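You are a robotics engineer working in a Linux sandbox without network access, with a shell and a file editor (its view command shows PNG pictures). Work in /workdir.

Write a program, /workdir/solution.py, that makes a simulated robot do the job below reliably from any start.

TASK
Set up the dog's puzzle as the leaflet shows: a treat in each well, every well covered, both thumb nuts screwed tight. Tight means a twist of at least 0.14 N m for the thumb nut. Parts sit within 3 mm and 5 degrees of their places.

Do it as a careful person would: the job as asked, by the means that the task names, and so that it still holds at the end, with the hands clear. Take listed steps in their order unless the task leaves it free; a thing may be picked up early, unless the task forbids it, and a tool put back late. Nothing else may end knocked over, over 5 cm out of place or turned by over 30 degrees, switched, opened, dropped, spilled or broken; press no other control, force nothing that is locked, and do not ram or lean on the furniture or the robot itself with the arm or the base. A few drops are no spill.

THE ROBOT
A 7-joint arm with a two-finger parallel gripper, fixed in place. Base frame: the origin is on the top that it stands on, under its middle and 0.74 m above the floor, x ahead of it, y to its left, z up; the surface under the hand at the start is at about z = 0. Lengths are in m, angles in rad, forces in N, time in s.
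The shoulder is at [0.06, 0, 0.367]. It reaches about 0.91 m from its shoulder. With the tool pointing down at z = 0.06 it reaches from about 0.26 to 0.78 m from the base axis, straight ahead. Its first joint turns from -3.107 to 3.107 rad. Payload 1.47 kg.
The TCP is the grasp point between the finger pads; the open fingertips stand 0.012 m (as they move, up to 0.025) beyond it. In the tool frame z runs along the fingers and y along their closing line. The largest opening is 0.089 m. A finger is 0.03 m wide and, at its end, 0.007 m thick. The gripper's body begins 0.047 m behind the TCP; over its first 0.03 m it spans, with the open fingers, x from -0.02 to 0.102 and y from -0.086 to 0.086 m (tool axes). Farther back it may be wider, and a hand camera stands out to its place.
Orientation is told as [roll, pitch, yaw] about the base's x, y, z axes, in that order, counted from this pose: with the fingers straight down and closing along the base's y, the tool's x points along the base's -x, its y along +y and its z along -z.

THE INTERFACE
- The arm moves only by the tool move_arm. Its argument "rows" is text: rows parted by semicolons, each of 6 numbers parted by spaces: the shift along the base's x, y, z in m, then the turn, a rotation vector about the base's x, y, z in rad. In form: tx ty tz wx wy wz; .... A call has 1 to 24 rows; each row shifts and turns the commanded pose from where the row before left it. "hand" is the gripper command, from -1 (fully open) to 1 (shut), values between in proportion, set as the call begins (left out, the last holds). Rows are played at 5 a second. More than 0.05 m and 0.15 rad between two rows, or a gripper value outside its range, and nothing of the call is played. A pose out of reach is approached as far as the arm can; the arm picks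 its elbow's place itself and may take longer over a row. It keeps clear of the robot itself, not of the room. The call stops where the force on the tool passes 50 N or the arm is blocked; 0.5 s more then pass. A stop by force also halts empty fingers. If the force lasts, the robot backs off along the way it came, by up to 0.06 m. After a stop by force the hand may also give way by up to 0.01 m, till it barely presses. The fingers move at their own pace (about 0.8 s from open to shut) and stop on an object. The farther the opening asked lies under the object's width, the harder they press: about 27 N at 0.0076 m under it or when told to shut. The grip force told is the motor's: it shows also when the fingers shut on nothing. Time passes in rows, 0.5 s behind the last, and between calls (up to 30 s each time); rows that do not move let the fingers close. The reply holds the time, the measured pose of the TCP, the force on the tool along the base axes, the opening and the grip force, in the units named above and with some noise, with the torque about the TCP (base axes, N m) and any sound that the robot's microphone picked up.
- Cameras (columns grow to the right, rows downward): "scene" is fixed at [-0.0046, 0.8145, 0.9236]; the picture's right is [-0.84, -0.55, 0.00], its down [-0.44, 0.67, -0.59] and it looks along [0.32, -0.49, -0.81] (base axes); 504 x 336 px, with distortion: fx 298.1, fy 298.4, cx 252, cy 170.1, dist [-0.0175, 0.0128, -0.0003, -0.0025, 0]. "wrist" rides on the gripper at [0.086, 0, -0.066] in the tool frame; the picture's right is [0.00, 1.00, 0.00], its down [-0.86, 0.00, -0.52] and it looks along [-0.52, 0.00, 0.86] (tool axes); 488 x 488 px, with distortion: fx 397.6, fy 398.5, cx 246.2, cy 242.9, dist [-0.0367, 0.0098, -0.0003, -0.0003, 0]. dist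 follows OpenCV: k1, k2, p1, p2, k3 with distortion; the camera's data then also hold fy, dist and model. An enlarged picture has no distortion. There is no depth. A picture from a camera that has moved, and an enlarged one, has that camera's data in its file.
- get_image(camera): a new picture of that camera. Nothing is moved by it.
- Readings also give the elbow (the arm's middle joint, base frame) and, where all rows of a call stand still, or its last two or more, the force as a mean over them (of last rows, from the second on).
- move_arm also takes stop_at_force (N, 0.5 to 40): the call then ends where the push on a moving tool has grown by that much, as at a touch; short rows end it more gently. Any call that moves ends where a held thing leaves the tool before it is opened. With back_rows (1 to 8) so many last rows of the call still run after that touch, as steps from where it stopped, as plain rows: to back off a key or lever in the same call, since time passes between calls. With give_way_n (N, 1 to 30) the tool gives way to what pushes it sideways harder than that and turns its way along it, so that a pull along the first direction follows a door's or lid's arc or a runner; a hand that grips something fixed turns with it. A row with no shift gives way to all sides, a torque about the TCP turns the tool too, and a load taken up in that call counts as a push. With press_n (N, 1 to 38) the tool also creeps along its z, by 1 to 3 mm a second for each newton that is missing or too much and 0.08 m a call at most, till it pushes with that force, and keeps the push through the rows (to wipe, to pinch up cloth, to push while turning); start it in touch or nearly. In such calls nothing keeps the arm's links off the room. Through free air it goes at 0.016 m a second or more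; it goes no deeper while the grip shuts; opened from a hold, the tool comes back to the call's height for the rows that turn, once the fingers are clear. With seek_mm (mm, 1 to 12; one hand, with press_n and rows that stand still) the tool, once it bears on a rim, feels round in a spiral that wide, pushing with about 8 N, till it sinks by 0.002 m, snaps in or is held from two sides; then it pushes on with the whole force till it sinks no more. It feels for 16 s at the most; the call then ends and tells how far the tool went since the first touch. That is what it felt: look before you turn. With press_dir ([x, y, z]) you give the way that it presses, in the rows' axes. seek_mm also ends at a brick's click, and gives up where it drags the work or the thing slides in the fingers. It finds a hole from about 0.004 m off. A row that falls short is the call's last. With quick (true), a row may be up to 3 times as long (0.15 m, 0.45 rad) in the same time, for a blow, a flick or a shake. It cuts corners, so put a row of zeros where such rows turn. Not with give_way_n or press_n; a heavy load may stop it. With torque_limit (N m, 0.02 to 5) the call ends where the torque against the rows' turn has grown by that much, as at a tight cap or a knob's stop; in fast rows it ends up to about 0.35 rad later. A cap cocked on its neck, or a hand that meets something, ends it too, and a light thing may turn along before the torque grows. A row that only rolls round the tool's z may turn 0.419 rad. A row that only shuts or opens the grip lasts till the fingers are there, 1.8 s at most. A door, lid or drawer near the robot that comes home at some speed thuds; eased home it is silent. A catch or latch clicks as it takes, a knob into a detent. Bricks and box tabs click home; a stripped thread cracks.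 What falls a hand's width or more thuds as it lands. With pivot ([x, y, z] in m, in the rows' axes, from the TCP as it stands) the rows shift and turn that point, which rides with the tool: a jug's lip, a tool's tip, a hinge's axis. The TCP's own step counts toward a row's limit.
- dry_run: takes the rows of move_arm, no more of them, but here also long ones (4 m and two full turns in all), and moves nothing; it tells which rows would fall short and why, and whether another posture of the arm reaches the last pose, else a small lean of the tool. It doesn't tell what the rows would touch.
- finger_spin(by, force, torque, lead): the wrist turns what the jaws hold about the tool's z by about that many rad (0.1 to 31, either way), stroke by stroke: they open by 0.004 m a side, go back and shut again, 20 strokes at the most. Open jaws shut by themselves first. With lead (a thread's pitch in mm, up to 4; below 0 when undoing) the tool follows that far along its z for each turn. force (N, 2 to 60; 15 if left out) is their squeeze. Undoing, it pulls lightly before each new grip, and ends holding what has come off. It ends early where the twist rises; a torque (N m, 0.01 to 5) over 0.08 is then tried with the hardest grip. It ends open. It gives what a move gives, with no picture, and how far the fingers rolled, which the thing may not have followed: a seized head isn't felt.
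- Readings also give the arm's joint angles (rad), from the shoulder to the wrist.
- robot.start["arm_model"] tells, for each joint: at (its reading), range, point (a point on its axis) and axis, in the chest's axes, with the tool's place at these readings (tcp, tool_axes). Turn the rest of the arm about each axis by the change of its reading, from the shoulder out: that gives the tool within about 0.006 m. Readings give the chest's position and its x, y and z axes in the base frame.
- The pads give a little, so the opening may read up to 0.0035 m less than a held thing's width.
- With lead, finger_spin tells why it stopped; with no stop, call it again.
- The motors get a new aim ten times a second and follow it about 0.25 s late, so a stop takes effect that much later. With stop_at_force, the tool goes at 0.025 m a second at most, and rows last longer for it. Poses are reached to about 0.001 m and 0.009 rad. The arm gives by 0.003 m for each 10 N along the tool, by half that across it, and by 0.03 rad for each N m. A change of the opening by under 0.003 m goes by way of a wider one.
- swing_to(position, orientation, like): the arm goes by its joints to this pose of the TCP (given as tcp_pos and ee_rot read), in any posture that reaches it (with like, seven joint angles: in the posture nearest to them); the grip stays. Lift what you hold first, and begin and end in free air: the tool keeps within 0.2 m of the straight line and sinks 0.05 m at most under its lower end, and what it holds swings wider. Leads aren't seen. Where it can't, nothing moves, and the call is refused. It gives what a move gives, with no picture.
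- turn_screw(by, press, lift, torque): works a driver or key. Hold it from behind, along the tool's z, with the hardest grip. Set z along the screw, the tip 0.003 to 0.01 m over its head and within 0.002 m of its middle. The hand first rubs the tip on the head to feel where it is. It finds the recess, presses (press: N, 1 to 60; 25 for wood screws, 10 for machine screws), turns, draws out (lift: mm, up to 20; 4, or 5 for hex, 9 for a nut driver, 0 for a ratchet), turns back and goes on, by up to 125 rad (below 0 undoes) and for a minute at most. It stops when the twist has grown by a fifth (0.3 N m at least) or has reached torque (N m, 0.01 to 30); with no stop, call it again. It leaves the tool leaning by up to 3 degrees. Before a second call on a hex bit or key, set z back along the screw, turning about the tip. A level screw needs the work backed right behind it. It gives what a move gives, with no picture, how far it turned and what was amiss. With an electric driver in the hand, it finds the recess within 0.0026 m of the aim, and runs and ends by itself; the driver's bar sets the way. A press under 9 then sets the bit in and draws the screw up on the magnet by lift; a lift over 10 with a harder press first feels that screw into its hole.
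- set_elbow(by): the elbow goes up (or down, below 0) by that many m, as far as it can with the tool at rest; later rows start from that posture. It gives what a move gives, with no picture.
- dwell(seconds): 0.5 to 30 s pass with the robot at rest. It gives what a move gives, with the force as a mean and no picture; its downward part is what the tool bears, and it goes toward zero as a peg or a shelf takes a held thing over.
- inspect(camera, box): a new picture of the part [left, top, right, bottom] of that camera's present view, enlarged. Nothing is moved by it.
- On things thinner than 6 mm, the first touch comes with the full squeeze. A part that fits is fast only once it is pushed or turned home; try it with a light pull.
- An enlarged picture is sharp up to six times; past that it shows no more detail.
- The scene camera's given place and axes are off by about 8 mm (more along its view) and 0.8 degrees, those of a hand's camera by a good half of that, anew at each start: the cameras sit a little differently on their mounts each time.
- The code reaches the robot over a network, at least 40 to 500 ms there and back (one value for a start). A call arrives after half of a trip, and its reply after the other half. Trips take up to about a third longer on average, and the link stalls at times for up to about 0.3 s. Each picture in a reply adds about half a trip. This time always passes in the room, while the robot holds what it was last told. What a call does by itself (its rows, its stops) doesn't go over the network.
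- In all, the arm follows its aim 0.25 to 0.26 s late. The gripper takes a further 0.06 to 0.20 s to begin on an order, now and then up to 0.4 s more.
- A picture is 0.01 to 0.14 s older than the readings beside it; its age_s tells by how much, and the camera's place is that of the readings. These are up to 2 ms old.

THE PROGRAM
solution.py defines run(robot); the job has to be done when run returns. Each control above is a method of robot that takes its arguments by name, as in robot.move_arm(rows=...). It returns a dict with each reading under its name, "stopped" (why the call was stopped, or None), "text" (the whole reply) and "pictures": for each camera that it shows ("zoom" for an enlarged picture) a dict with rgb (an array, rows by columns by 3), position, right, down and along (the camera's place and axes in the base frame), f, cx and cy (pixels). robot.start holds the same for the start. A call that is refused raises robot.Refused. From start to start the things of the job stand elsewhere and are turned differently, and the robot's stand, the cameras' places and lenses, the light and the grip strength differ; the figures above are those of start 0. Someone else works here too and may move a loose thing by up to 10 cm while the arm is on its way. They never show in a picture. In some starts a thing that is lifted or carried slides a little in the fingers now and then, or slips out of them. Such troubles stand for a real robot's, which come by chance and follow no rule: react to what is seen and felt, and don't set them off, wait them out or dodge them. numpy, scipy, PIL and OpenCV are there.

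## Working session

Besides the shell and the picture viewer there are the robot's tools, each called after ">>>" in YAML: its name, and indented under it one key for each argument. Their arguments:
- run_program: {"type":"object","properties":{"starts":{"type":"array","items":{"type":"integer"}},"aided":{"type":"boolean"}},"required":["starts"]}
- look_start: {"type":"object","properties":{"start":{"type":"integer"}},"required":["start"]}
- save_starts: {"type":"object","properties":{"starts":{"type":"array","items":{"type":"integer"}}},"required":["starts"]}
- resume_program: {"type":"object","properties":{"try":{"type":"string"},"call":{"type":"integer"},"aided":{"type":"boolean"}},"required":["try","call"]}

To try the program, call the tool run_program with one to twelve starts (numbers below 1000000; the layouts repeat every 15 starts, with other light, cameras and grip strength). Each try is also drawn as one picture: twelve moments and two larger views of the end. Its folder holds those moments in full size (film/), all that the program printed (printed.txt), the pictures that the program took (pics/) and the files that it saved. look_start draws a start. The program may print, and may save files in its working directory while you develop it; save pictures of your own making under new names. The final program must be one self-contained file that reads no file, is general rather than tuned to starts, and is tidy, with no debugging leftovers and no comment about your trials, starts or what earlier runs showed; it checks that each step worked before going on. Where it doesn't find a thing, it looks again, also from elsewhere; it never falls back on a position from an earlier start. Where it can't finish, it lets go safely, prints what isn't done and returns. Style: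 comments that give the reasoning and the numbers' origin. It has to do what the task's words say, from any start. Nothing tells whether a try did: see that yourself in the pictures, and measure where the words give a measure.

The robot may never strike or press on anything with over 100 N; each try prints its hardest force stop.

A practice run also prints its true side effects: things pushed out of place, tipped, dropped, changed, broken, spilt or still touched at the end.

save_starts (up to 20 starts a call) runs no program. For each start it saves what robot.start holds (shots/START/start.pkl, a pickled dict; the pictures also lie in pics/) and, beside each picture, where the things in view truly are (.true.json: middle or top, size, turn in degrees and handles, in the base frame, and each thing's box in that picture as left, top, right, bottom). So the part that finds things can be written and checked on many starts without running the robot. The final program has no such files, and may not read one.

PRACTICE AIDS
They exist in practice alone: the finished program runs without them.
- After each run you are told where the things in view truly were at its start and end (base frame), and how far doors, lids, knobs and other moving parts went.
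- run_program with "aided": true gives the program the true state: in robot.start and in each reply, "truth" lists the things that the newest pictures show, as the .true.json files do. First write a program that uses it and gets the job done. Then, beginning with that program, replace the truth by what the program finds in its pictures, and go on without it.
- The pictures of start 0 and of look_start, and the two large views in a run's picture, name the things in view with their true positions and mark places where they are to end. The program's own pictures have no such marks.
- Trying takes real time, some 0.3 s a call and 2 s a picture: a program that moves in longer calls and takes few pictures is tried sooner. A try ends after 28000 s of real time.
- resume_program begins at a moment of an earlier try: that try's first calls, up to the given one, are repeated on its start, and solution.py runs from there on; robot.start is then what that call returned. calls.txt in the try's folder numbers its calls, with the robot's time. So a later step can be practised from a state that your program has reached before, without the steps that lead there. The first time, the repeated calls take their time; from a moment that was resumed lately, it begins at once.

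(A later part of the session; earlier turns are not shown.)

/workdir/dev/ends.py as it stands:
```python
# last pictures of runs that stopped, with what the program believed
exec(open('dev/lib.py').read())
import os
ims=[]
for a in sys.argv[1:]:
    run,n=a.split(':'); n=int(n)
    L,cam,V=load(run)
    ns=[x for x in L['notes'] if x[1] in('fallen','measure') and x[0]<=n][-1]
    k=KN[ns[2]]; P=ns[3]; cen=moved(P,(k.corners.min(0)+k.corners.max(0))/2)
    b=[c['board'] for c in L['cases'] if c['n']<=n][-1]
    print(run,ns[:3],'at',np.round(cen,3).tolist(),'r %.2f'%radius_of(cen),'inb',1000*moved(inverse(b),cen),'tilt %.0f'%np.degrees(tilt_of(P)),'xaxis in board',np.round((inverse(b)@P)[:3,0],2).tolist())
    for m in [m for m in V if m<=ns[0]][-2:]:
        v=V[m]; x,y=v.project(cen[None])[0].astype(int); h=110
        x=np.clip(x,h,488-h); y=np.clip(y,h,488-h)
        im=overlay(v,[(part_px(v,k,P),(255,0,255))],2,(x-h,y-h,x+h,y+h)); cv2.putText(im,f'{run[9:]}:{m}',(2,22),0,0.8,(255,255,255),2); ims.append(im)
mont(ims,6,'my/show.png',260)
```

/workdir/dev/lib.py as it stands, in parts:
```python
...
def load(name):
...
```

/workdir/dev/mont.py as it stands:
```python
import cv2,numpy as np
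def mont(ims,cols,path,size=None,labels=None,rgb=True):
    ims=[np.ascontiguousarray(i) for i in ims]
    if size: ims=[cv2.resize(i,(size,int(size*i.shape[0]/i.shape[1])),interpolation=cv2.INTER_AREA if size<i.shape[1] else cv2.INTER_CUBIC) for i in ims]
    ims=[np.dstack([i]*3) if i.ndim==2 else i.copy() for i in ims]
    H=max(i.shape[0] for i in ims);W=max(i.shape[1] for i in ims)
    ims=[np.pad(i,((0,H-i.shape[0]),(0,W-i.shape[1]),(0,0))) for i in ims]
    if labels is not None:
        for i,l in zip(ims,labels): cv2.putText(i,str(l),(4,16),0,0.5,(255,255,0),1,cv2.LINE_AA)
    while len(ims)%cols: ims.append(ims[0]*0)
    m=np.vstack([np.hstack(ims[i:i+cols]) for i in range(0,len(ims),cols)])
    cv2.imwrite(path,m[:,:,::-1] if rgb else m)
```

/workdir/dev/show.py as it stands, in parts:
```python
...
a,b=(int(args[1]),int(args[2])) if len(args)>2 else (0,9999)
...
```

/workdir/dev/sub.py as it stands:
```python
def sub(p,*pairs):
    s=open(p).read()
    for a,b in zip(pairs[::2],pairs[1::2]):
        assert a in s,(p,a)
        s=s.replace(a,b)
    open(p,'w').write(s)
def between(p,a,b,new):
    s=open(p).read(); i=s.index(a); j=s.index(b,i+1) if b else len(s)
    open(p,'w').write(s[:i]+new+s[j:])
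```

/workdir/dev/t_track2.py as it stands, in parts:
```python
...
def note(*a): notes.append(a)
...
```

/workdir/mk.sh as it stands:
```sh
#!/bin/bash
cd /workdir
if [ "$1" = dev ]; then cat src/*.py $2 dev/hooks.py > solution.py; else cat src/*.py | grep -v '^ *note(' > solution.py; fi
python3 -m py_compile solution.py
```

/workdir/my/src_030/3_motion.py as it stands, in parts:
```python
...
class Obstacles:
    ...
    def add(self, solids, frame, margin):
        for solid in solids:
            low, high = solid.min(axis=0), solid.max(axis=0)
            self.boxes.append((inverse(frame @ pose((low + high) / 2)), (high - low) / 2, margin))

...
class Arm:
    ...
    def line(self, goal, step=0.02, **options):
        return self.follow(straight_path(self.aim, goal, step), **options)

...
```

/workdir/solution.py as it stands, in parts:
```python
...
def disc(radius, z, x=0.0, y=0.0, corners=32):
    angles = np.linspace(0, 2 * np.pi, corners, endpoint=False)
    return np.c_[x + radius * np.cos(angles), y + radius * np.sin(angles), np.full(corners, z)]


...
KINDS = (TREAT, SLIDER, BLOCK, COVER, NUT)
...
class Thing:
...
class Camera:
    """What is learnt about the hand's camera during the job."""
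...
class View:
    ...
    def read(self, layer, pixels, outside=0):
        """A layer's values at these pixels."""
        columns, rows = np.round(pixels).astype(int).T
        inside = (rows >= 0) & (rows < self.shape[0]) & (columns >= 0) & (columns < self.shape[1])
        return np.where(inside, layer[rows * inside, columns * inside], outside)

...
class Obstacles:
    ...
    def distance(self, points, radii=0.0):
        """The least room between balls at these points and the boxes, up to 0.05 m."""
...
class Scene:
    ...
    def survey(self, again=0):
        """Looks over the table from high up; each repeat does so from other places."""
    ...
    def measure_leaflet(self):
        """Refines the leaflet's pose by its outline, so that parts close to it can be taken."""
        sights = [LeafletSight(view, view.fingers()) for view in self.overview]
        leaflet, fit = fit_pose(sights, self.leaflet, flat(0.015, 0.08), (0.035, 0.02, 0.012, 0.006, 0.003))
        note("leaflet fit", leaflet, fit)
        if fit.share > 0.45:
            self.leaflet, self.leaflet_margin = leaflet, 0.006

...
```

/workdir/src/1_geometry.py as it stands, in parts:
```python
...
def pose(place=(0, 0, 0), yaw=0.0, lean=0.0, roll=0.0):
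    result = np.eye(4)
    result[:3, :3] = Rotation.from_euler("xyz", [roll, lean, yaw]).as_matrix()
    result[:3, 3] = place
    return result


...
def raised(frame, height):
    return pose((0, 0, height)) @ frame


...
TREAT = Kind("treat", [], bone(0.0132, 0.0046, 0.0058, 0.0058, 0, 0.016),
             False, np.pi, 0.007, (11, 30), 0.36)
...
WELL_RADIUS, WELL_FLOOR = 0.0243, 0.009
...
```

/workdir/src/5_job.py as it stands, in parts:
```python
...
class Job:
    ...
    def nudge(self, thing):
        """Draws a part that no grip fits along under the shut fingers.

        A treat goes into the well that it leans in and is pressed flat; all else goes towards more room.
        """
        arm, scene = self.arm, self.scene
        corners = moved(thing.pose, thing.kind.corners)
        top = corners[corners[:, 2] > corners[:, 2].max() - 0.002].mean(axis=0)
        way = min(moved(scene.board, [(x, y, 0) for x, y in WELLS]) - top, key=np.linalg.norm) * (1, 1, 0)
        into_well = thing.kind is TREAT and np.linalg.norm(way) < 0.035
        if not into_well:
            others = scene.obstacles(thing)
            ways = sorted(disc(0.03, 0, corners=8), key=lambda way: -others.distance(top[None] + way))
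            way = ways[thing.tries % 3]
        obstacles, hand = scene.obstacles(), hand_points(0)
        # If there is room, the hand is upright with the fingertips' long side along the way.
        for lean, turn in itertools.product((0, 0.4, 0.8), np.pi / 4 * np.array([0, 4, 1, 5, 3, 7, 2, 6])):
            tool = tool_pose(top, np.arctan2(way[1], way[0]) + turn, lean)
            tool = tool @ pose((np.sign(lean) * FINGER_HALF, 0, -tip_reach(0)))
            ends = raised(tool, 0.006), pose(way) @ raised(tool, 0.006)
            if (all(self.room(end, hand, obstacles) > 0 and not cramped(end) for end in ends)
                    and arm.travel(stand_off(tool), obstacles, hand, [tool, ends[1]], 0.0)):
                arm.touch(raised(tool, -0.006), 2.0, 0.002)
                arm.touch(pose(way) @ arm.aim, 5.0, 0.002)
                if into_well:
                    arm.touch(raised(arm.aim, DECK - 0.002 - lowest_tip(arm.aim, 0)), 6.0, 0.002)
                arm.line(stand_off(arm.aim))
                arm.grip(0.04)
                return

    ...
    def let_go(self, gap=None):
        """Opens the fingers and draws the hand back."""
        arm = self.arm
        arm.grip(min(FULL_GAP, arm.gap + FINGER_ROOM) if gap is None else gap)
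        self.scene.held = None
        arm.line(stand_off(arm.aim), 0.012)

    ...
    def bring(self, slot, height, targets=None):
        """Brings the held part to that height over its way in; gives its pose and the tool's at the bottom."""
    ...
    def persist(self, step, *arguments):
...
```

```bash
cd /workdir && python3 - <<'E'
exec(open('dev/sub.py').read())
sub('src/5_job.py','''            ways = sorted(disc(0.03, 0, corners=8), key=lambda way: -others.distance(top[None] + way))
''','''            ways = sorted(disc(0.03, 0, corners=8), key=lambda way: -sum(
                others.distance(top[None] + way + (0, 0, up)) for up in (0, 0.06)))  # for the part and the hand
''')
E
cat > dev/mkresume.py <<'E'
"""mkresume.py RUN n [slots]: builds a solution.py that takes up the state before the last examine_fallen at or before call n"""
import sys,base64,os
exec(open('dev/lib.py').read())
run,n=sys.argv[1],int(sys.argv[2])
L,cam,V=load(run)
c=[c for c in L['cases'] if c['n']<=n and c['name']=='examine_fallen'][-1]
st={k:v for k,v in L['start'].items() if k not in('pictures','truth','text')}
def plain(x):
    if isinstance(x,np.ndarray): return x.tolist()
    if isinstance(x,(np.floating,np.bool_)): return x.item()
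    if isinstance(x,(list,tuple)): return [plain(y) for y in x]
    if isinstance(x,dict): return {k:plain(v) for k,v in x.items()}
    return x
last=[e for e in L['log'] if e['n']<=c['n'] and 'tcp_pos' in e['reply']][-1]
code=f'''
_ST={plain(st)!r}
_C={plain(c)!r}
_N={int(sys.argv[3]) if len(sys.argv)>3 else 1}
_Linkage=Linkage
def Linkage(start): return _Linkage(_ST)
def _cam(self,start): self.mount=np.array(_C['mount']); self.gains=np.array(_C['gains'])
Camera.__init__=_cam
def _do(self):
    sc=self.scene
    sc.leaflet=np.array(_C['leaflet']); sc.board=np.array(_C['board'])
    for s,(l,t,d) in zip(sc.slots,_C['slots']): s.lying,s.tight,s.done=(None if l is None else np.array(l)),t,d
    KN={{k.name:k for k in KINDS}}
    sc.loose=[Thing(KN[a[1]],np.array(a[2]),a[3]) for a in _C['loose'][1]]
    for t in sc.loose: t.fallen=np.allclose(t.pose,_C['args'][1][0][2])
    sc.survey(0); sc.measure_leaflet()
    for slot in [s for s in sc.slots if not s.done][:_N]: self.persist(self.fill,slot)
Job.do=_do
'''
open('my/resume.py','w').write(code)
os.system('./mk.sh dev my/resume.py')
print('resume at',last['n'],[ (s[2]) for s in c['slots']].count(True),'done;',c['args'][1][0][1])
E
python3 dev/mkresume.py 028_start52 115 1; python3 dev/show.py 028_start52 60 130 -k=fallen,setback,drop | cut -c1-140
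```

```text
resume at 115 1 done; treat
94 drop treat in the front middle well [ 22.3 -23.7 120. ]
94 setback the part has slipped out of the fingers
108 fallen treat [ 429.5 -148.8   20.7][  89.6   23.8 -107.2] 0.7877 3
115 setback the treat cannot be reached
129 fallen treat [ 414.7 -144.6   21.8][92.1 22.7 72.9] 0.8022 2
```

>>> resume_program:
  try: "028_start52"
  call: 115
  aided: true

```text
start 52: the program ran to its end; ended at 337 s after 69 calls; force stops 0; side effects: none; picture: runs/031_start52/film.png
truly, at the start (base frame, m): puzzle board middle [0.453, -0.117, 0.025], turned -45.0 degrees; bone treat middle [0.207, 0.28, 0.008], turned 136.0 degrees; bone treat middle [0.265, 0.074, 0.012], turned -62.0 degrees; bone treat middle [0.501, 0.021, 0.008], turned 94.0 degrees; bone treat middle [0.311, -0.026, 0.008], turned 50.0 degrees; bone treat middle [0.587, -0.023, 0.008], turned -141.0 degrees; puzzle slider middle [0.32, -0.203, 0.014], turned -150.0 degrees; swing cover middle [0.571, -0.452, 0.015], turned -101.0 degrees; puzzle slider middle [0.382, -0.362, 0.014], turned 91.0 degrees; swing cover middle [0.708, -0.296, 0.015], turned -145.0 degrees; bone block middle [0.672, -0.106, 0.016], turned 0.0 degrees; thumb nut middle [0.171, 0.12, 0.008], turned -58.0 degrees; thumb nut middle [0.381, 0.237, 0.008], turned -66.0 degrees; dog puzzle leaflet middle [0.66, 0.155, 0.133], turned -46.0 degrees; treat tray middle [0.286, 0.074, 0.005], turned -45.0 degrees
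truly, at the end (base frame, m): puzzle board middle [0.453, -0.117, 0.025], turned -45.0 degrees; bone treat middle [0.207, 0.28, 0.008], turned 136.0 degrees; bone treat middle [0.422, -0.148, 0.017], turned 134.0 degrees; bone treat middle [0.501, 0.021, 0.008], turned 94.0 degrees; bone treat middle [0.373, -0.098, 0.017], turned -45.0 degrees; bone treat middle [0.587, -0.023, 0.008], turned -141.0 degrees; puzzle slider middle [0.32, -0.203, 0.014], turned -150.0 degrees; swing cover middle [0.571, -0.452, 0.015], turned -101.0 degrees; puzzle slider middle [0.382, -0.362, 0.014], turned 91.0 degrees; swing cover middle [0.708, -0.296, 0.015], turned -145.0 degrees; bone block middle [0.672, -0.106, 0.016], turned 0.0 degrees; thumb nut middle [0.171, 0.12, 0.008], turned -58.0 degrees; thumb nut middle [0.381, 0.237, 0.008], turned -66.0 degrees; treat tray middle [0.286, 0.074, 0.005], turned -45.0 degrees; dog puzzle leaflet middle [0.66, 0.155, 0.133], turned -46.0 degrees
The puzzle is set up.
```

```bash
cd /workdir; python3 dev/show.py 031_start52 -k=fallen,setback,grip,closed,fitted | cut -c1-150; python3 dev/show.py 031_start52 15 45 -q -p
```

```text
33 fallen treat [ 446.  -151.1   38.9][   2.8   17.  -121.1] 0.9318 4
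35 grip treat [ 1.1 -0.  30.1][180.   -8.6 180. ] False
38 closed 0.02 0.0208 27.8 [0.1 -0.2 0.1]
53 grip treat [-0.  -0.  32.2][180.   0. 180.] True
57 closed 0.0204 0.0208 27.7 [-0.2 -0.5 -0.8]
68 fitted treat in the front middle well [ 0.6 -1.  -0. ][  0.    0.  179.4] s0.81/m0.66 0.9972
```

View /workdir/my/show.png

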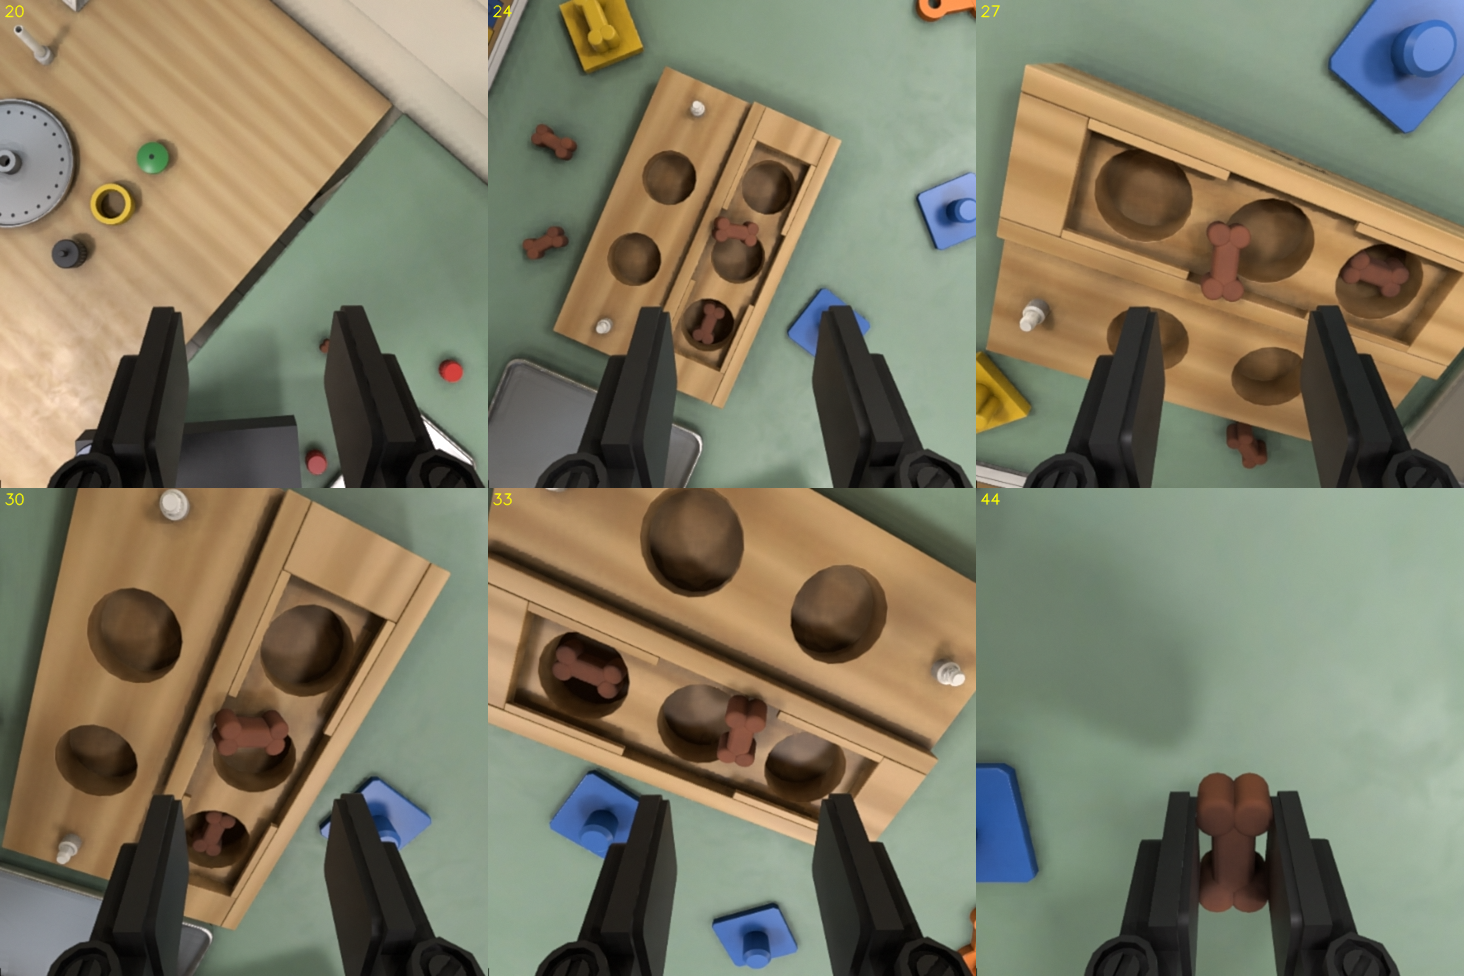

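```bash
cd /workdir && cat > dev/nudge.py <<'E'

# ---- dev: treats are let go of over the rim of their well; other parts are first refused, to try the nudge
_rng=np.random.default_rng(3)
_once=set()
_put=Job.put_treat
def _put_treat(self,slot):
    if slot.name in _once: return _put(self,slot)
    _once.add(slot.name)
    target,tool=self.bring(slot,0.02)
    a=_rng.uniform(0,7)+1e4*self.scene.board[0,3]; d=_rng.uniform(0.010,0.02)
    self.arm.line(raised(pose((d*np.cos(a),d*np.sin(a),0))@tool,0.03))
    slot.lying=raised(target,WELL_FLOOR-target[2,3])
    self.let_go(self.arm.gap+0.008)
Job.put_treat=_put_treat
_grips=Job.grips
def _refusing(self,thing,slot,view):
    if thing.kind is not TREAT and thing.kind.name not in _once:
        if thing.tries>1 and getattr(thing,'asked',0)>=4: _once.add(thing.kind.name)
        else:
            thing.asked=getattr(thing,'asked',0)+1
            return iter(())
    return _grips(self,thing,slot,view)
Job.grips=_refusing
_nudge=Job.nudge
def _noted(self,thing):
    n=len(_LOG); _nudge(self,thing); note('nudge',thing.kind.name,thing.pose,n)
Job.nudge=_noted
E
./mk.sh dev dev/nudge.py
```

```text
(no output)
```

>>> run_program:
  starts: [53,54,55,50]
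  aided: true

```text
start 53: the program ran to its end; ended at 2596 s after 1086 calls; force stops 0; side effects: none; picture: runs/032_start53/film.png
truly, at the start (base frame, m): puzzle board middle [0.325, -0.278, 0.025], turned -91.0 degrees; bone treat middle [0.304, -0.065, 0.012], turned -159.0 degrees; bone treat middle [0.103, -0.228, 0.008], turned 119.0 degrees; bone treat middle [0.466, 0.096, 0.008], turned -117.0 degrees; bone treat middle [0.385, 0.001, 0.012], turned -78.0 degrees; bone treat middle [0.452, -0.168, 0.008], turned -78.0 degrees; puzzle slider middle [0.473, -0.327, 0.014], turned 63.0 degrees; swing cover middle [0.063, -0.491, 0.015], turned -2.0 degrees; puzzle slider middle [0.231, -0.592, 0.014], turned 176.0 degrees; swing cover middle [0.426, -0.639, 0.015], turned -18.0 degrees; bone block middle [0.574, -0.532, 0.016], turned 5.0 degrees; thumb nut middle [0.459, -0.005, 0.008], turned 162.0 degrees; thumb nut middle [0.288, 0.088, 0.008], turned -5.0 degrees; treat tray middle [0.305, -0.05, 0.005], turned -90.0 degrees; dog puzzle leaflet middle [0.624, -0.25, 0.133], turned -90.0 degrees
truly, at the end (base frame, m): puzzle board middle [0.324, -0.278, 0.025], turned -91.0 degrees; puzzle slider middle [0.282, -0.21, 0.046], turned 90.0 degrees; swing cover middle [0.367, -0.213, 0.047], turned -90.0 degrees; puzzle slider middle [0.281, -0.345, 0.046], turned -90.0 degrees; swing cover middle [0.365, -0.344, 0.047], turned 90.0 degrees; bone block middle [0.281, -0.277, 0.048], turned -91.0 degrees; thumb nut middle [0.365, -0.383, 0.049], turned -169.0 degrees; thumb nut middle [0.367, -0.173, 0.049], turned 19.0 degrees; treat tray middle [0.305, -0.05, 0.005], turned -90.0 degrees; dog puzzle leaflet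 middle [0.624, -0.25, 0.133], turned -90.0 degrees
75 setback the treat in the front left well is not where it was put
104 setback the treat cannot be reached
127 setback the treat cannot be reached
150 setback the treat cannot be reached
173 setback the treat cannot be reached
196 setback the treat cannot be reached
219 setback the treat cannot be reached
378 setback the treat in the front right well is not where it was put
518 setback the treat in the back right well is not where it was put
543 setback the treat cannot be reached
565 setback the treat cannot be reached
588 setback the treat cannot be reached
611 setback the treat cannot be reached
624 setback the treat has fallen into a well
630 setback the slider cannot be reached
644 setback the slider cannot be reached
650 setback the slider cannot be reached
662 setback the slider cannot be reached
727 setback the bone block cannot be reached
739 setback the bone block cannot be reached
825 setback the swing cover cannot be reached
838 setback the swing cover cannot be reached
844 setback the swing cover cannot be reached
856 setback the swing cover cannot be reached
927 setback the thumb nut cannot be reached
940 setback the thumb nut cannot be reached
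946 setback the thumb nut cannot be reached
961 setback the thumb nut cannot be reached
The puzzle is set up.

start 54: the program ran to its end; ended at 633 s after 355 calls; force stops 0; side effects: none; picture: runs/032_start54/film.png
truly, at the start (base frame, m): puzzle board middle [0.305, -0.39, 0.025], turned -92.0 degrees; bone treat middle [0.155, -0.214, 0.008], turned 45.0 degrees; bone treat middle [0.48, -0.085, 0.008], turned 101.0 degrees; bone treat middle [0.446, -0.442, 0.008], turned -47.0 degrees; bone treat middle [0.281, -0.118, 0.012], turned 113.0 degrees; bone treat middle [0.481, -0.354, 0.008], turned 43.0 degrees; puzzle slider middle [0.455, -0.523, 0.014], turned 26.0 degrees; swing cover middle [0.45, -0.691, 0.015], turned -64.0 degrees; puzzle slider middle [0.125, -0.313, 0.014], turned -114.0 degrees; swing cover middle [0.325, -0.646, 0.015], turned -62.0 degrees; bone block middle [0.146, -0.74, 0.016], turned -56.0 degrees; thumb nut middle [0.31, -0.001, 0.008], turned -79.0 degrees; thumb nut middle [0.461, 0.055, 0.008], turned 104.0 degrees; dog puzzle leaflet middle [0.624, -0.308, 0.133], turned -90.0 degrees; treat tray middle [0.305, -0.14, 0.005], turned -95.0 degrees
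truly, at the end (base frame, m): puzzle board middle [0.305, -0.39, 0.025], turned -92.0 degrees; bone treat middle [0.155, -0.214, 0.008], turned 45.0 degrees; bone treat middle [0.262, -0.324, 0.02], turned -85.0 degrees; bone treat middle [0.258, -0.464, 0.028], turned 90.0 degrees; bone treat middle [0.261, -0.388, 0.017], turned -92.0 degrees; puzzle slider middle [0.455, -0.523, 0.014], turned 26.0 degrees; swing cover middle [0.45, -0.691, 0.015], turned -64.0 degrees; puzzle slider middle [0.125, -0.313, 0.014], turned -114.0 degrees; swing cover middle [0.325, -0.646, 0.015], turned -62.0 degrees; bone block middle [0.146, -0.74, 0.016], turned -56.0 degrees; thumb nut middle [0.31, -0.001, 0.008], turned -79.0 degrees; thumb nut middle [0.461, 0.055, 0.008], turned 104.0 degrees; treat tray middle [0.305, -0.14, 0.005], turned -95.0 degrees; dog puzzle leaflet middle [0.624, -0.308, 0.133], turned -90.0 degrees
91 setback the treat in the front middle well is not where it was put
180 setback the treat in the front right well is not where it was put
204 setback the treat cannot be reached
229 setback the treat cannot be reached
254 setback the treat cannot be reached
279 setback the treat cannot be reached
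304 setback the treat cannot be reached
329 setback the treat cannot be reached
354 setback the treat cannot be reached
Stopped: the treat cannot be reached. Not done: treat in the front right well, treat in the back left well, treat in the back right well, left slider, right slider, bone block, left swing cover, right swing cover, left thumb nut, right thumb nut

start 55: the program ran to its end; ended at 2449 s after 1076 calls; force stops 0; side effects: none; picture: runs/032_start55/film.png
truly, at the start (base frame, m): puzzle board middle [0.328, 0.301, 0.025], turned -7.0 degrees; bone treat middle [0.188, 0.123, 0.008], turned -164.0 degrees; bone treat middle [0.268, 0.439, 0.008], turned 22.0 degrees; bone treat middle [0.195, 0.485, 0.008], turned -83.0 degrees; bone treat middle [-0.006, 0.294, 0.012], turned 71.0 degrees; bone treat middle [0.016, 0.377, 0.012], turned -124.0 degrees; puzzle slider middle [0.524, 0.121, 0.014], turned 84.0 degrees; swing cover middle [0.722, 0.18, 0.015], turned 48.0 degrees; puzzle slider middle [0.388, 0.106, 0.014], turned 39.0 degrees; swing cover middle [0.709, 0.394, 0.015], turned 18.0 degrees; bone block middle [0.585, 0.367, 0.016], turned -55.0 degrees; thumb nut middle [-0.02, 0.516, 0.008], turned 61.0 degrees; thumb nut middle [0.065, 0.477, 0.008], turned 43.0 degrees
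truly, at the end (base frame, m): puzzle board middle [0.328, 0.301, 0.025], turned -8.0 degrees; puzzle slider middle [0.391, 0.249, 0.046], turned 172.0 degrees; swing cover middle [0.269, 0.351, 0.047], turned -8.0 degrees; puzzle slider middle [0.255, 0.267, 0.046], turned -8.0 degrees; swing cover middle [0.398, 0.334, 0.047], turned 172.0 degrees; bone block middle [0.323, 0.258, 0.048], turned -8.0 degrees; thumb nut middle [0.438, 0.328, 0.049], turned 88.0 degrees; thumb nut middle [0.23, 0.356, 0.049], turned 52.0 degrees; treat tray middle [0.05, 0.305, 0.005], turned 0.0 degrees; dog puzzle leaflet middle [0.25, 0.624, 0.133], turned 0.0 degrees
83 setback the treat in the front left well is not where it was put
111 setback the treat cannot be reached
277 setback the treat in the front right well is not where it was put
302 setback the treat cannot be reached
315 setback the treat has fallen into a well
351 setback the treat in the back left well is not where it was put
377 setback the treat cannot be reached
401 setback the treat cannot be reached
425 setback the treat cannot be reached
449 setback the treat cannot be reached
474 setback the treat cannot be reached
487 setback the treat has fallen into a well
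532 setback the slider cannot be reached
547 setback the slider cannot be reached
553 setback the slider cannot be reached
569 setback the slider cannot be reached
635 setback the bone block cannot be reached
649 setback the bone block cannot be reached
655 setback the bone block cannot be reached
661 setback the bone block cannot be reached
674 setback the fingers missed the bone block
713 setback the swing cover cannot be reached
726 setback the swing cover cannot be reached
736 setback the swing cover cannot be reached
750 setback the swing cover cannot be reached
766 setback the swing cover has turned in the fingers
910 setback the thumb nut cannot be reached
925 setback the thumb nut cannot be reached
931 setback the thumb nut cannot be reached
946 setback the thumb nut cannot be reached
The puzzle is set up.

start 50: the program ran to its end; ended at 911 s after 465 calls; force stops 0; side effects: none; picture: runs/032_start50/film.png
truly, at the start (base frame, m): puzzle board middle [0.224, -0.267, 0.025], turned -167.0 degrees; bone treat middle [0.397, 0.135, 0.008], turned -110.0 degrees; bone treat middle [0.159, -0.059, 0.008], turned -33.0 degrees; bone treat middle [0.295, 0.092, 0.008], turned 9.0 degrees; bone treat middle [0.314, -0.001, 0.012], turned -95.0 degrees; bone treat middle [0.479, -0.131, 0.008], turned -11.0 degrees; puzzle slider middle [0.246, -0.504, 0.014], turned -60.0 degrees; swing cover middle [0.182, -0.774, 0.015], turned 140.0 degrees; puzzle slider middle [0.442, -0.229, 0.014], turned 26.0 degrees; swing cover middle [0.498, -0.631, 0.015], turned 30.0 degrees; bone block middle [0.385, -0.457, 0.016], turned -50.0 degrees; thumb nut middle [0.494, 0.05, 0.008], turned -98.0 degrees; thumb nut middle [0.489, 0.172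, 0.008], turned 136.0 degrees
truly, at the end (base frame, m): puzzle board middle [0.224, -0.267, 0.025], turned -167.0 degrees; bone treat middle [0.279, -0.215, 0.02], turned -30.0 degrees; bone treat middle [0.139, -0.236, 0.028], turned 104.0 degrees; bone treat middle [0.216, -0.225, 0.017], turned 12.0 degrees; bone treat middle [0.479, -0.131, 0.008], turned -11.0 degrees; puzzle slider middle [0.246, -0.504, 0.014], turned -60.0 degrees; swing cover middle [0.182, -0.774, 0.015], turned 140.0 degrees; puzzle slider middle [0.442, -0.229, 0.014], turned 26.0 degrees; swing cover middle [0.498, -0.631, 0.015], turned 30.0 degrees; bone block middle [0.385, -0.457, 0.016], turned -50.0 degrees; thumb nut middle [0.494, 0.05, 0.008], turned -98.0 degrees; treat tray middle [0.305, -0.05, 0.005], turned -90.0 degrees
107 setback the treat in the front left well is not where it was put
125 setback the treat has fallen into a well
166 setback the treat in the front middle well is not where it was put
294 setback the treat in the front right well is not where it was put
320 setback the treat cannot be reached
343 setback the treat cannot be reached
365 setback the treat cannot be reached
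392 setback the treat cannot be reached
414 setback the treat cannot be reached
441 setback the treat cannot be reached
464 setback the treat cannot be reached
Stopped: the treat cannot be reached. Not done: treat in the front right well, treat in the back left well, treat in the back right well, left slider, right slider, bone block, left swing cover, right swing cover, left thumb nut, right thumb nut
```

```bash
cd /workdir; python3 dev/ends.py 032_start53:104 032_start53:543 032_start54:204 032_start54:354 032_start55:377 032_start50:464; python3 dev/show.py 032_start54 196 229 -c -q | grep nudge | cut -c1-200; python3 dev/show.py 032_start50 440 464 -c -q | grep nudge | cut -c1-200; python3 dev/show.py 032_start55 620 770 -k=nudge,measure,closed,held,setback | cut -c1-150
```

```text
032_start53 [93, 'fallen', 'treat'] at [0.276, -0.202, 0.028] r 0.30 inb [-76.  -49.8  27.6] tilt 91 xaxis in board [-0.01, 0.0, -1.0]
032_start53 [533, 'fallen', 'treat'] at [0.375, -0.322, 0.028] r 0.45 inb [43.5 50.5 28.3] tilt 44 xaxis in board [0.8, -0.06, 0.59]
032_start54 [193, 'fallen', 'treat'] at [0.259, -0.467, 0.029] r 0.51 inb [ 78.8 -42.3  28.8] tilt 53 xaxis in board [-0.6, -0.01, -0.8]
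032_start54 [343, 'fallen', 'treat'] at [0.258, -0.464, 0.028] r 0.50 inb [ 76.4 -43.5  27.6] tilt 45 xaxis in board [-0.71, -0.02, -0.71]
032_start55 [366, 'fallen', 'treat'] at [0.3, 0.345, 0.028] r 0.42 inb [-33.2  40.4  27.7] tilt 43 xaxis in board [-0.74, 0.01, -0.68]
032_start50 [453, 'fallen', 'treat'] at [0.139, -0.236, 0.028] r 0.25 inb [ 75.8 -50.3  27.6] tilt 90 xaxis in board [-0.01, 0.01, -1.0]
197 set_elbow ['travel', 'nudge', '_noted'] {'by': 0.3} [ 218.6 -345.   439.9] [0.5, 0.0, -0.3] 0.028 
198 dry_run ['can_follow', 'travel', 'nudge'] {'rows': 21} every row is in reach   
199 move_arm ['travel', 'nudge', '_noted'] {'rows': 21, 'hand': 1.0} [ 259.  -471.8  117.2] [-0.4, 0.6, 0.5] 0.0001 
200 move_arm ['line', 'touch', 'nudge'] {'rows': 24, 'stop_at_force': 2.0} [ 258.9 -472.4   72.9] [0.3, -0.4, 0.5] 0.0001 stopped in row 24: the force on the tool changed by as much as was asked; the 
201 move_arm ['line', 'touch', 'nudge'] {'rows': 8, 'stop_at_force': 5.0} [ 259.5 -456.3   73.6] [-1.3, -0.3, 2.3] 0.0001 
202 move_arm ['line', 'touch', 'nudge'] {'rows': 10, 'stop_at_force': 6.0} [ 259.4 -459.4   73.1] [0.7, -0.6, 1.8] 0.0001 stopped in row 4: the force on the tool changed by as much as was asked; the c
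203 move_arm ['line', 'nudge', '_noted'] {'rows': 3} [ 259.6 -458.7  116.6] [-0.9, 0.3, -0.1] 0.0001 
204 move_arm ['nudge', '_noted', 'reach_for'] {'rows': 1, 'hand': 0.09909909909909909} [ 259.8 -458.9  116.7] [-0.2, -0.8, -0.2] 0.0401 
222 set_elbow ['travel', 'nudge', '_noted'] {'by': 0.3} [ 218.7 -344.9  440.1] [-1.2, 0.1, 0.2] 0.0401 
223 dry_run ['can_follow', 'travel', 'nudge'] {'rows': 21} every row is in reach   
224 move_arm ['travel', 'nudge', '_noted'] {'rows': 21, 'hand': 1.0} [ 259.6 -472.   116. ] [-0.3, 0.2, 0.2] 0.0 
225 move_arm ['line', 'touch', 'nudge'] {'rows': 24, 'stop_at_force': 2.0} [ 258.1 -471.8   72.4] [0.5, -0.2, -0.1] 0.0 stopped in row 24: the force on the tool changed by as much as was asked; the co
226 move_arm ['line', 'touch', 'nudge'] {'rows': 8, 'stop_at_force': 5.0} [ 259.6 -456.    72.6] [0.4, 0.4, -0.5] 0.0 
227 move_arm ['line', 'touch', 'nudge'] {'rows': 10, 'stop_at_force': 6.0} [ 259.6 -456.1   70. ] [0.1, 0.7, 1.3] 0.0 stopped in row 4: the force on the tool changed by as much as was asked; the com
228 move_arm ['line', 'nudge', '_noted'] {'rows': 3} [ 258.7 -456.5  114.1] [0.7, -0.5, -0.3] 0.0 
229 move_arm ['nudge', '_noted', 'reach_for'] {'rows': 1, 'hand': 0.09909909909909909} [ 259.2 -456.7  114.2] [0.4, -0.6, 0.1] 0.0402 
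440 move_arm ['line', 'nudge', '_noted'] {'rows': 3} [ 148.7 -240.   116.1] [0.3, 0.3, 0.3] 0.0 
441 move_arm ['nudge', '_noted', 'reach_for'] {'rows': 1, 'hand': 0.09909909909909909} [ 148.7 -240.1  116. ] [0.0, 0.6, -0.1] 0.0401 
457 dry_run ['can_follow', 'travel', 'nudge'] {'rows': 24} every row is in reach   
458 move_arm ['travel', 'nudge', '_noted'] {'rows': 24, 'hand': 1.0} [ 163.8 -281.5  246.1] [-0.5, 0.3, -0.8] 0.0 
459 move_arm ['travel', 'nudge', '_noted'] {'rows': 22} [ 140.2 -234.1  115.6] [-1.4, -0.5, -0.4] 0.0 
460 move_arm ['line', 'touch', 'nudge'] {'rows': 24, 'stop_at_force': 2.0} [ 140.7 -234.4   71.2] [0.3, 0.0, 1.2] 0.0 stopped in row 24: the force on the tool changed by as much as was asked; the co
461 move_arm ['line', 'touch', 'nudge'] {'rows': 6, 'stop_at_force': 5.0} [ 148.7 -240.7   71.3] [0.3, 0.2, -0.2] 0.0 
462 move_arm ['line', 'touch', 'nudge'] {'rows': 9, 'stop_at_force': 6.0} [ 148.9 -241.    71.1] [0.2, -0.2, 1.9] 0.0 stopped in row 3: the force on the tool changed by as much as was asked; the com
463 move_arm ['line', 'nudge', '_noted'] {'rows': 3} [ 148.3 -240.2  116. ] [-1.5, -0.3, 0.0] 0.0 
464 move_arm ['nudge', '_noted', 'reach_for'] {'rows': 1, 'hand': 0.09909909909909909} [ 148.3 -240.4  115.9] [-0.6, -0.7, 0.1] 0.0399 
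632 measure bone block [584.6 366.8   0. ][ -0.   -0.  125.4] [s1.0/m0.1]
635 setback the bone block cannot be reached
638 measure bone block [584.6 366.9  -0. ][ -0.   -0.  125.6] [s1.0/m0.2]
649 nudge bone block [584.6 366.9  -0. ][ -0.   -0.  125.6] 641
649 setback the bone block cannot be reached
652 measure bone block [582.9 397.5  -0. ][ -0.    0.  125.5] [s0.99/m0.2]
655 setback the bone block cannot be reached
658 measure bone block [583.7 396.9   0. ][ -0.   -0.  125.4] [s1.0/m0.1]
661 setback the bone block cannot be reached
665 measure bone block [584.3 395.7  -0. ][  0.   -0.  125.5] [s1.0/m0.22]
669 measure bone block [584.6 395.4   0. ][ -0.   -0.  125.5] [s1.0/m0.3]
672 closed 0 0.026 22.4 [0.4 0.3 0.8]
674 setback the fingers missed the bone block
682 measure bone block [625.  355.6  -0. ][ -0.    0.  125.3] [s1.0/m0.2]
685 measure bone block [624.5 356.4   0. ][  0.    0.  125.3] [s0.97/m0.43]
688 closed 0.0263 0.026 28 [-0.1 -0.4 1]
692 held bone block [ 0.8 -0.  38.2][-0.1  0.7  0.6] s0.99/m0.33 [ 0.3  0.  38.6][-0.1 -0.1 -0.2]
694 held bone block [ 0.8 -0.1 38. ][-0.1  0.6  0.5] s1.0/m0.29 [ 0.3  0.  38.6][-0.1 -0.1 -0.2]
710 measure swing cover [732.1 401.2   0. ][   0.    -0.  -162.2] [s1.0/m0.29]
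713 setback the swing cover cannot be reached
716 measure swing cover [732.5 401.1  -0. ][   0.   -0. -162.] [s1.0/m0.26]
726 nudge swing cover [732.5 401.1  -0. ][   0.   -0. -162.] 719
726 setback the swing cover cannot be reached
733 measure swing cover [738.1 198.6   0. ][  -0.   -0. -132.] [s1.0/m0.29]
736 setback the swing cover cannot be reached
739 measure swing cover [738.2 198.5  -0. ][   0.    -0.  -131.7] [s0.99/m0.26]
750 nudge swing cover [738.2 198.5  -0. ][   0.    -0.  -131.7] 742
750 setback the swing cover cannot be reached
753 measure swing cover [737.9 201.1  -0. ][   0.    -0.  -132.2] [s1.0/m0.38]
758 measure swing cover [738.  201.1   0. ][   0.    -0.  -131.8] [s0.94/m0.45]
761 closed 0.023 0.02399 28 [0.4 -0.2 -0.1]
766 held swing cover [ 2.1  0.6 37.1][   0.5    0.1 -109.2] s0.46/m1.29 [ 1.3 -0.  36.1][   0.    -0.  -111.2]
766 held swing cover [-3.2  3.  41.9][   9.5   10.3 -102.4] s0.96/m0.38 [ 1.3 -0.  36.1][   0.    -0.  -111.2]
766 setback the swing cover has turned in the fingers
768 setback stopped in row 22: the held thing left the tool; the commanded pose is
```

View /workdir/my/show.png

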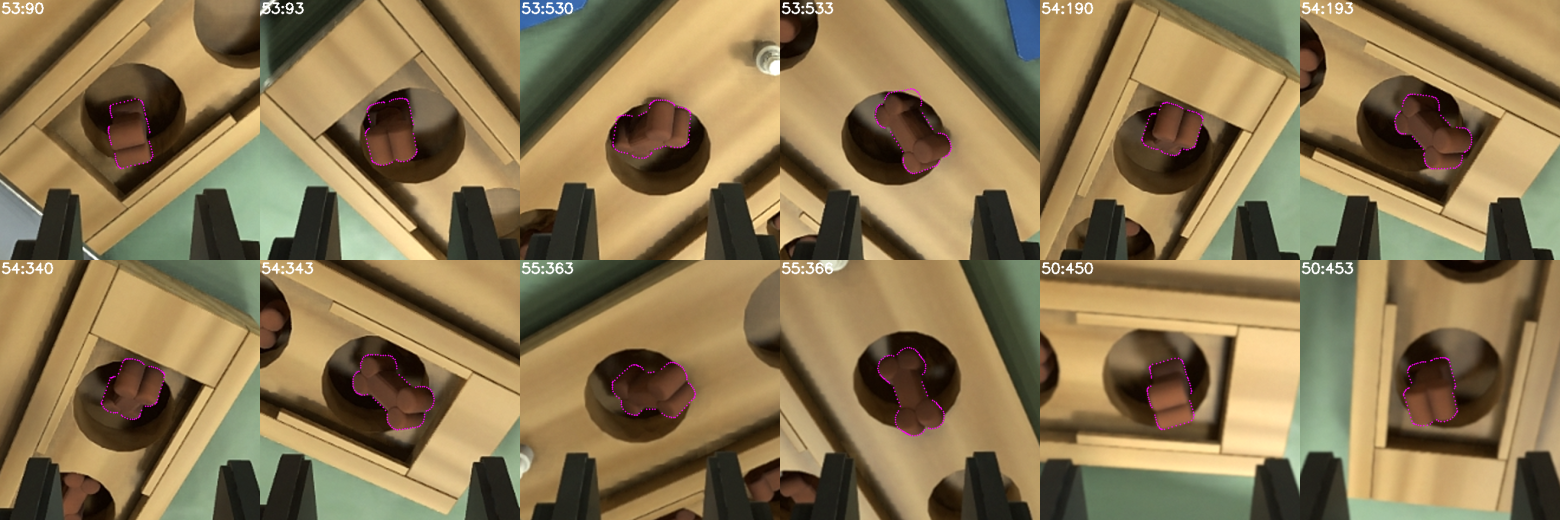

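```bash
cd /workdir && python3 dev/show.py 032_start55 758 815 -k=fallen,grip,closed,held,setback,lowered,fitted | cut -c1-150; python3 dev/show.py 032_start55 761 772 -c -q | cut -c1-170;  python3 dev/show.py 032_start55 758 785 -q -p
```

```text
761 closed 0.023 0.02399 28 [0.4 -0.2 -0.1]
766 held swing cover [ 2.1  0.6 37.1][   0.5    0.1 -109.2] s0.46/m1.29 [ 1.3 -0.  36.1][   0.    -0.  -111.2]
766 held swing cover [-3.2  3.  41.9][   9.5   10.3 -102.4] s0.96/m0.38 [ 1.3 -0.  36.1][   0.    -0.  -111.2]
766 setback the swing cover has turned in the fingers
768 setback stopped in row 22: the held thing left the tool; the commanded pose is
781 fallen swing cover [619.5 232.3   0.1][ -0.   -1.1 109. ] 0.914 4
785 grip swing cover [-0.  -0.  35.1][180.   0. -90.] False
788 closed 0.0238 0.024 27.5 [0 -0.2 0.3]
792 held swing cover [ 0.2  0.4 35.4][  0.2   0.2 -90.1] s0.99/m0.42 [ 0.1 -0.  35.5][ -0.    0.1 -89.8]
801 grip swing cover [-0.  -0.  36.1][180.    0.  -68.8] True
805 closed 0.0231 0.02399 27.6 [1.3 0 0.5]
809 held swing cover [ 0.5 -0.  35. ][   0.6    0.1 -108.9] s0.91/m0.56 [-0.3 -0.  35.5][   0.1    0.  -111.2]
811 held swing cover [ 0.6 -0.1 34.9][   0.7    0.1 -108.6] s0.93/m0.55 [-0.3 -0.  35.5][   0.1    0.  -111.2]
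813 lowered [-1.   0.9  0.6] [-1 -0.9 -0.3] stopped in row 23: the force on the tool changed by as much as was ask
761 move_arm ['pick', 'fetch', 'fill'] {'rows': 1, 'hand': 1.0} [739.  199.9  36.1] [0.4, -0.2, -0.1] 0.023 
762 move_arm ['line', 'pick', 'fetch'] {'rows': 4} [737.5 202.   81.5] [-0.2, -0.7, -1.2] 0.023 
763 dry_run ['can_follow', 'travel', 'bring'] {'rows': 24} every row is in reach   
764 move_arm ['travel', 'bring', 'put_lid'] {'rows': 24} [292.8 345.5 121. ] [0.3, -0.9, -0.2] 0.0236 
765 move_arm ['travel', 'bring', 'put_lid'] {'rows': 3} [293.3 345.4 120.8] [0.7, 0.1, -0.9] 0.0236 
766 get_image ['_picture', 'bring', 'put_lid'] {'camera': 'wrist'} taken   
767 dry_run ['can_follow', 'travel', 'set_down'] {'rows': 21} every row is in reach   
768 move_arm ['travel', 'set_down', 'recover'] {'rows': 22} [618.7 212.  102.9] [-0.7, -0.9, 0.0] 0.0001 stopped in row 22: the held thing left the tool; the commanded po
769 move_arm ['recover', 'persist', 'fill_all'] {'rows': 1, 'hand': 0.09909909909909909} [618.7 212.  102.9] [-0.2, 0.3, -0.7] 0.0398 
770 dry_run ['can_follow', 'travel', 'look_at'] {'rows': 7} every row is in reach   
771 move_arm ['travel', 'look_at', 'examine_fallen'] {'rows': 9} [599.7 198.7 281.7] [-0.1, 0.3, -1.2] 0.0398 
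772 get_image ['_picture', 'look_at', 'examine_fallen'] {'camera': 'wrist'} taken   
```

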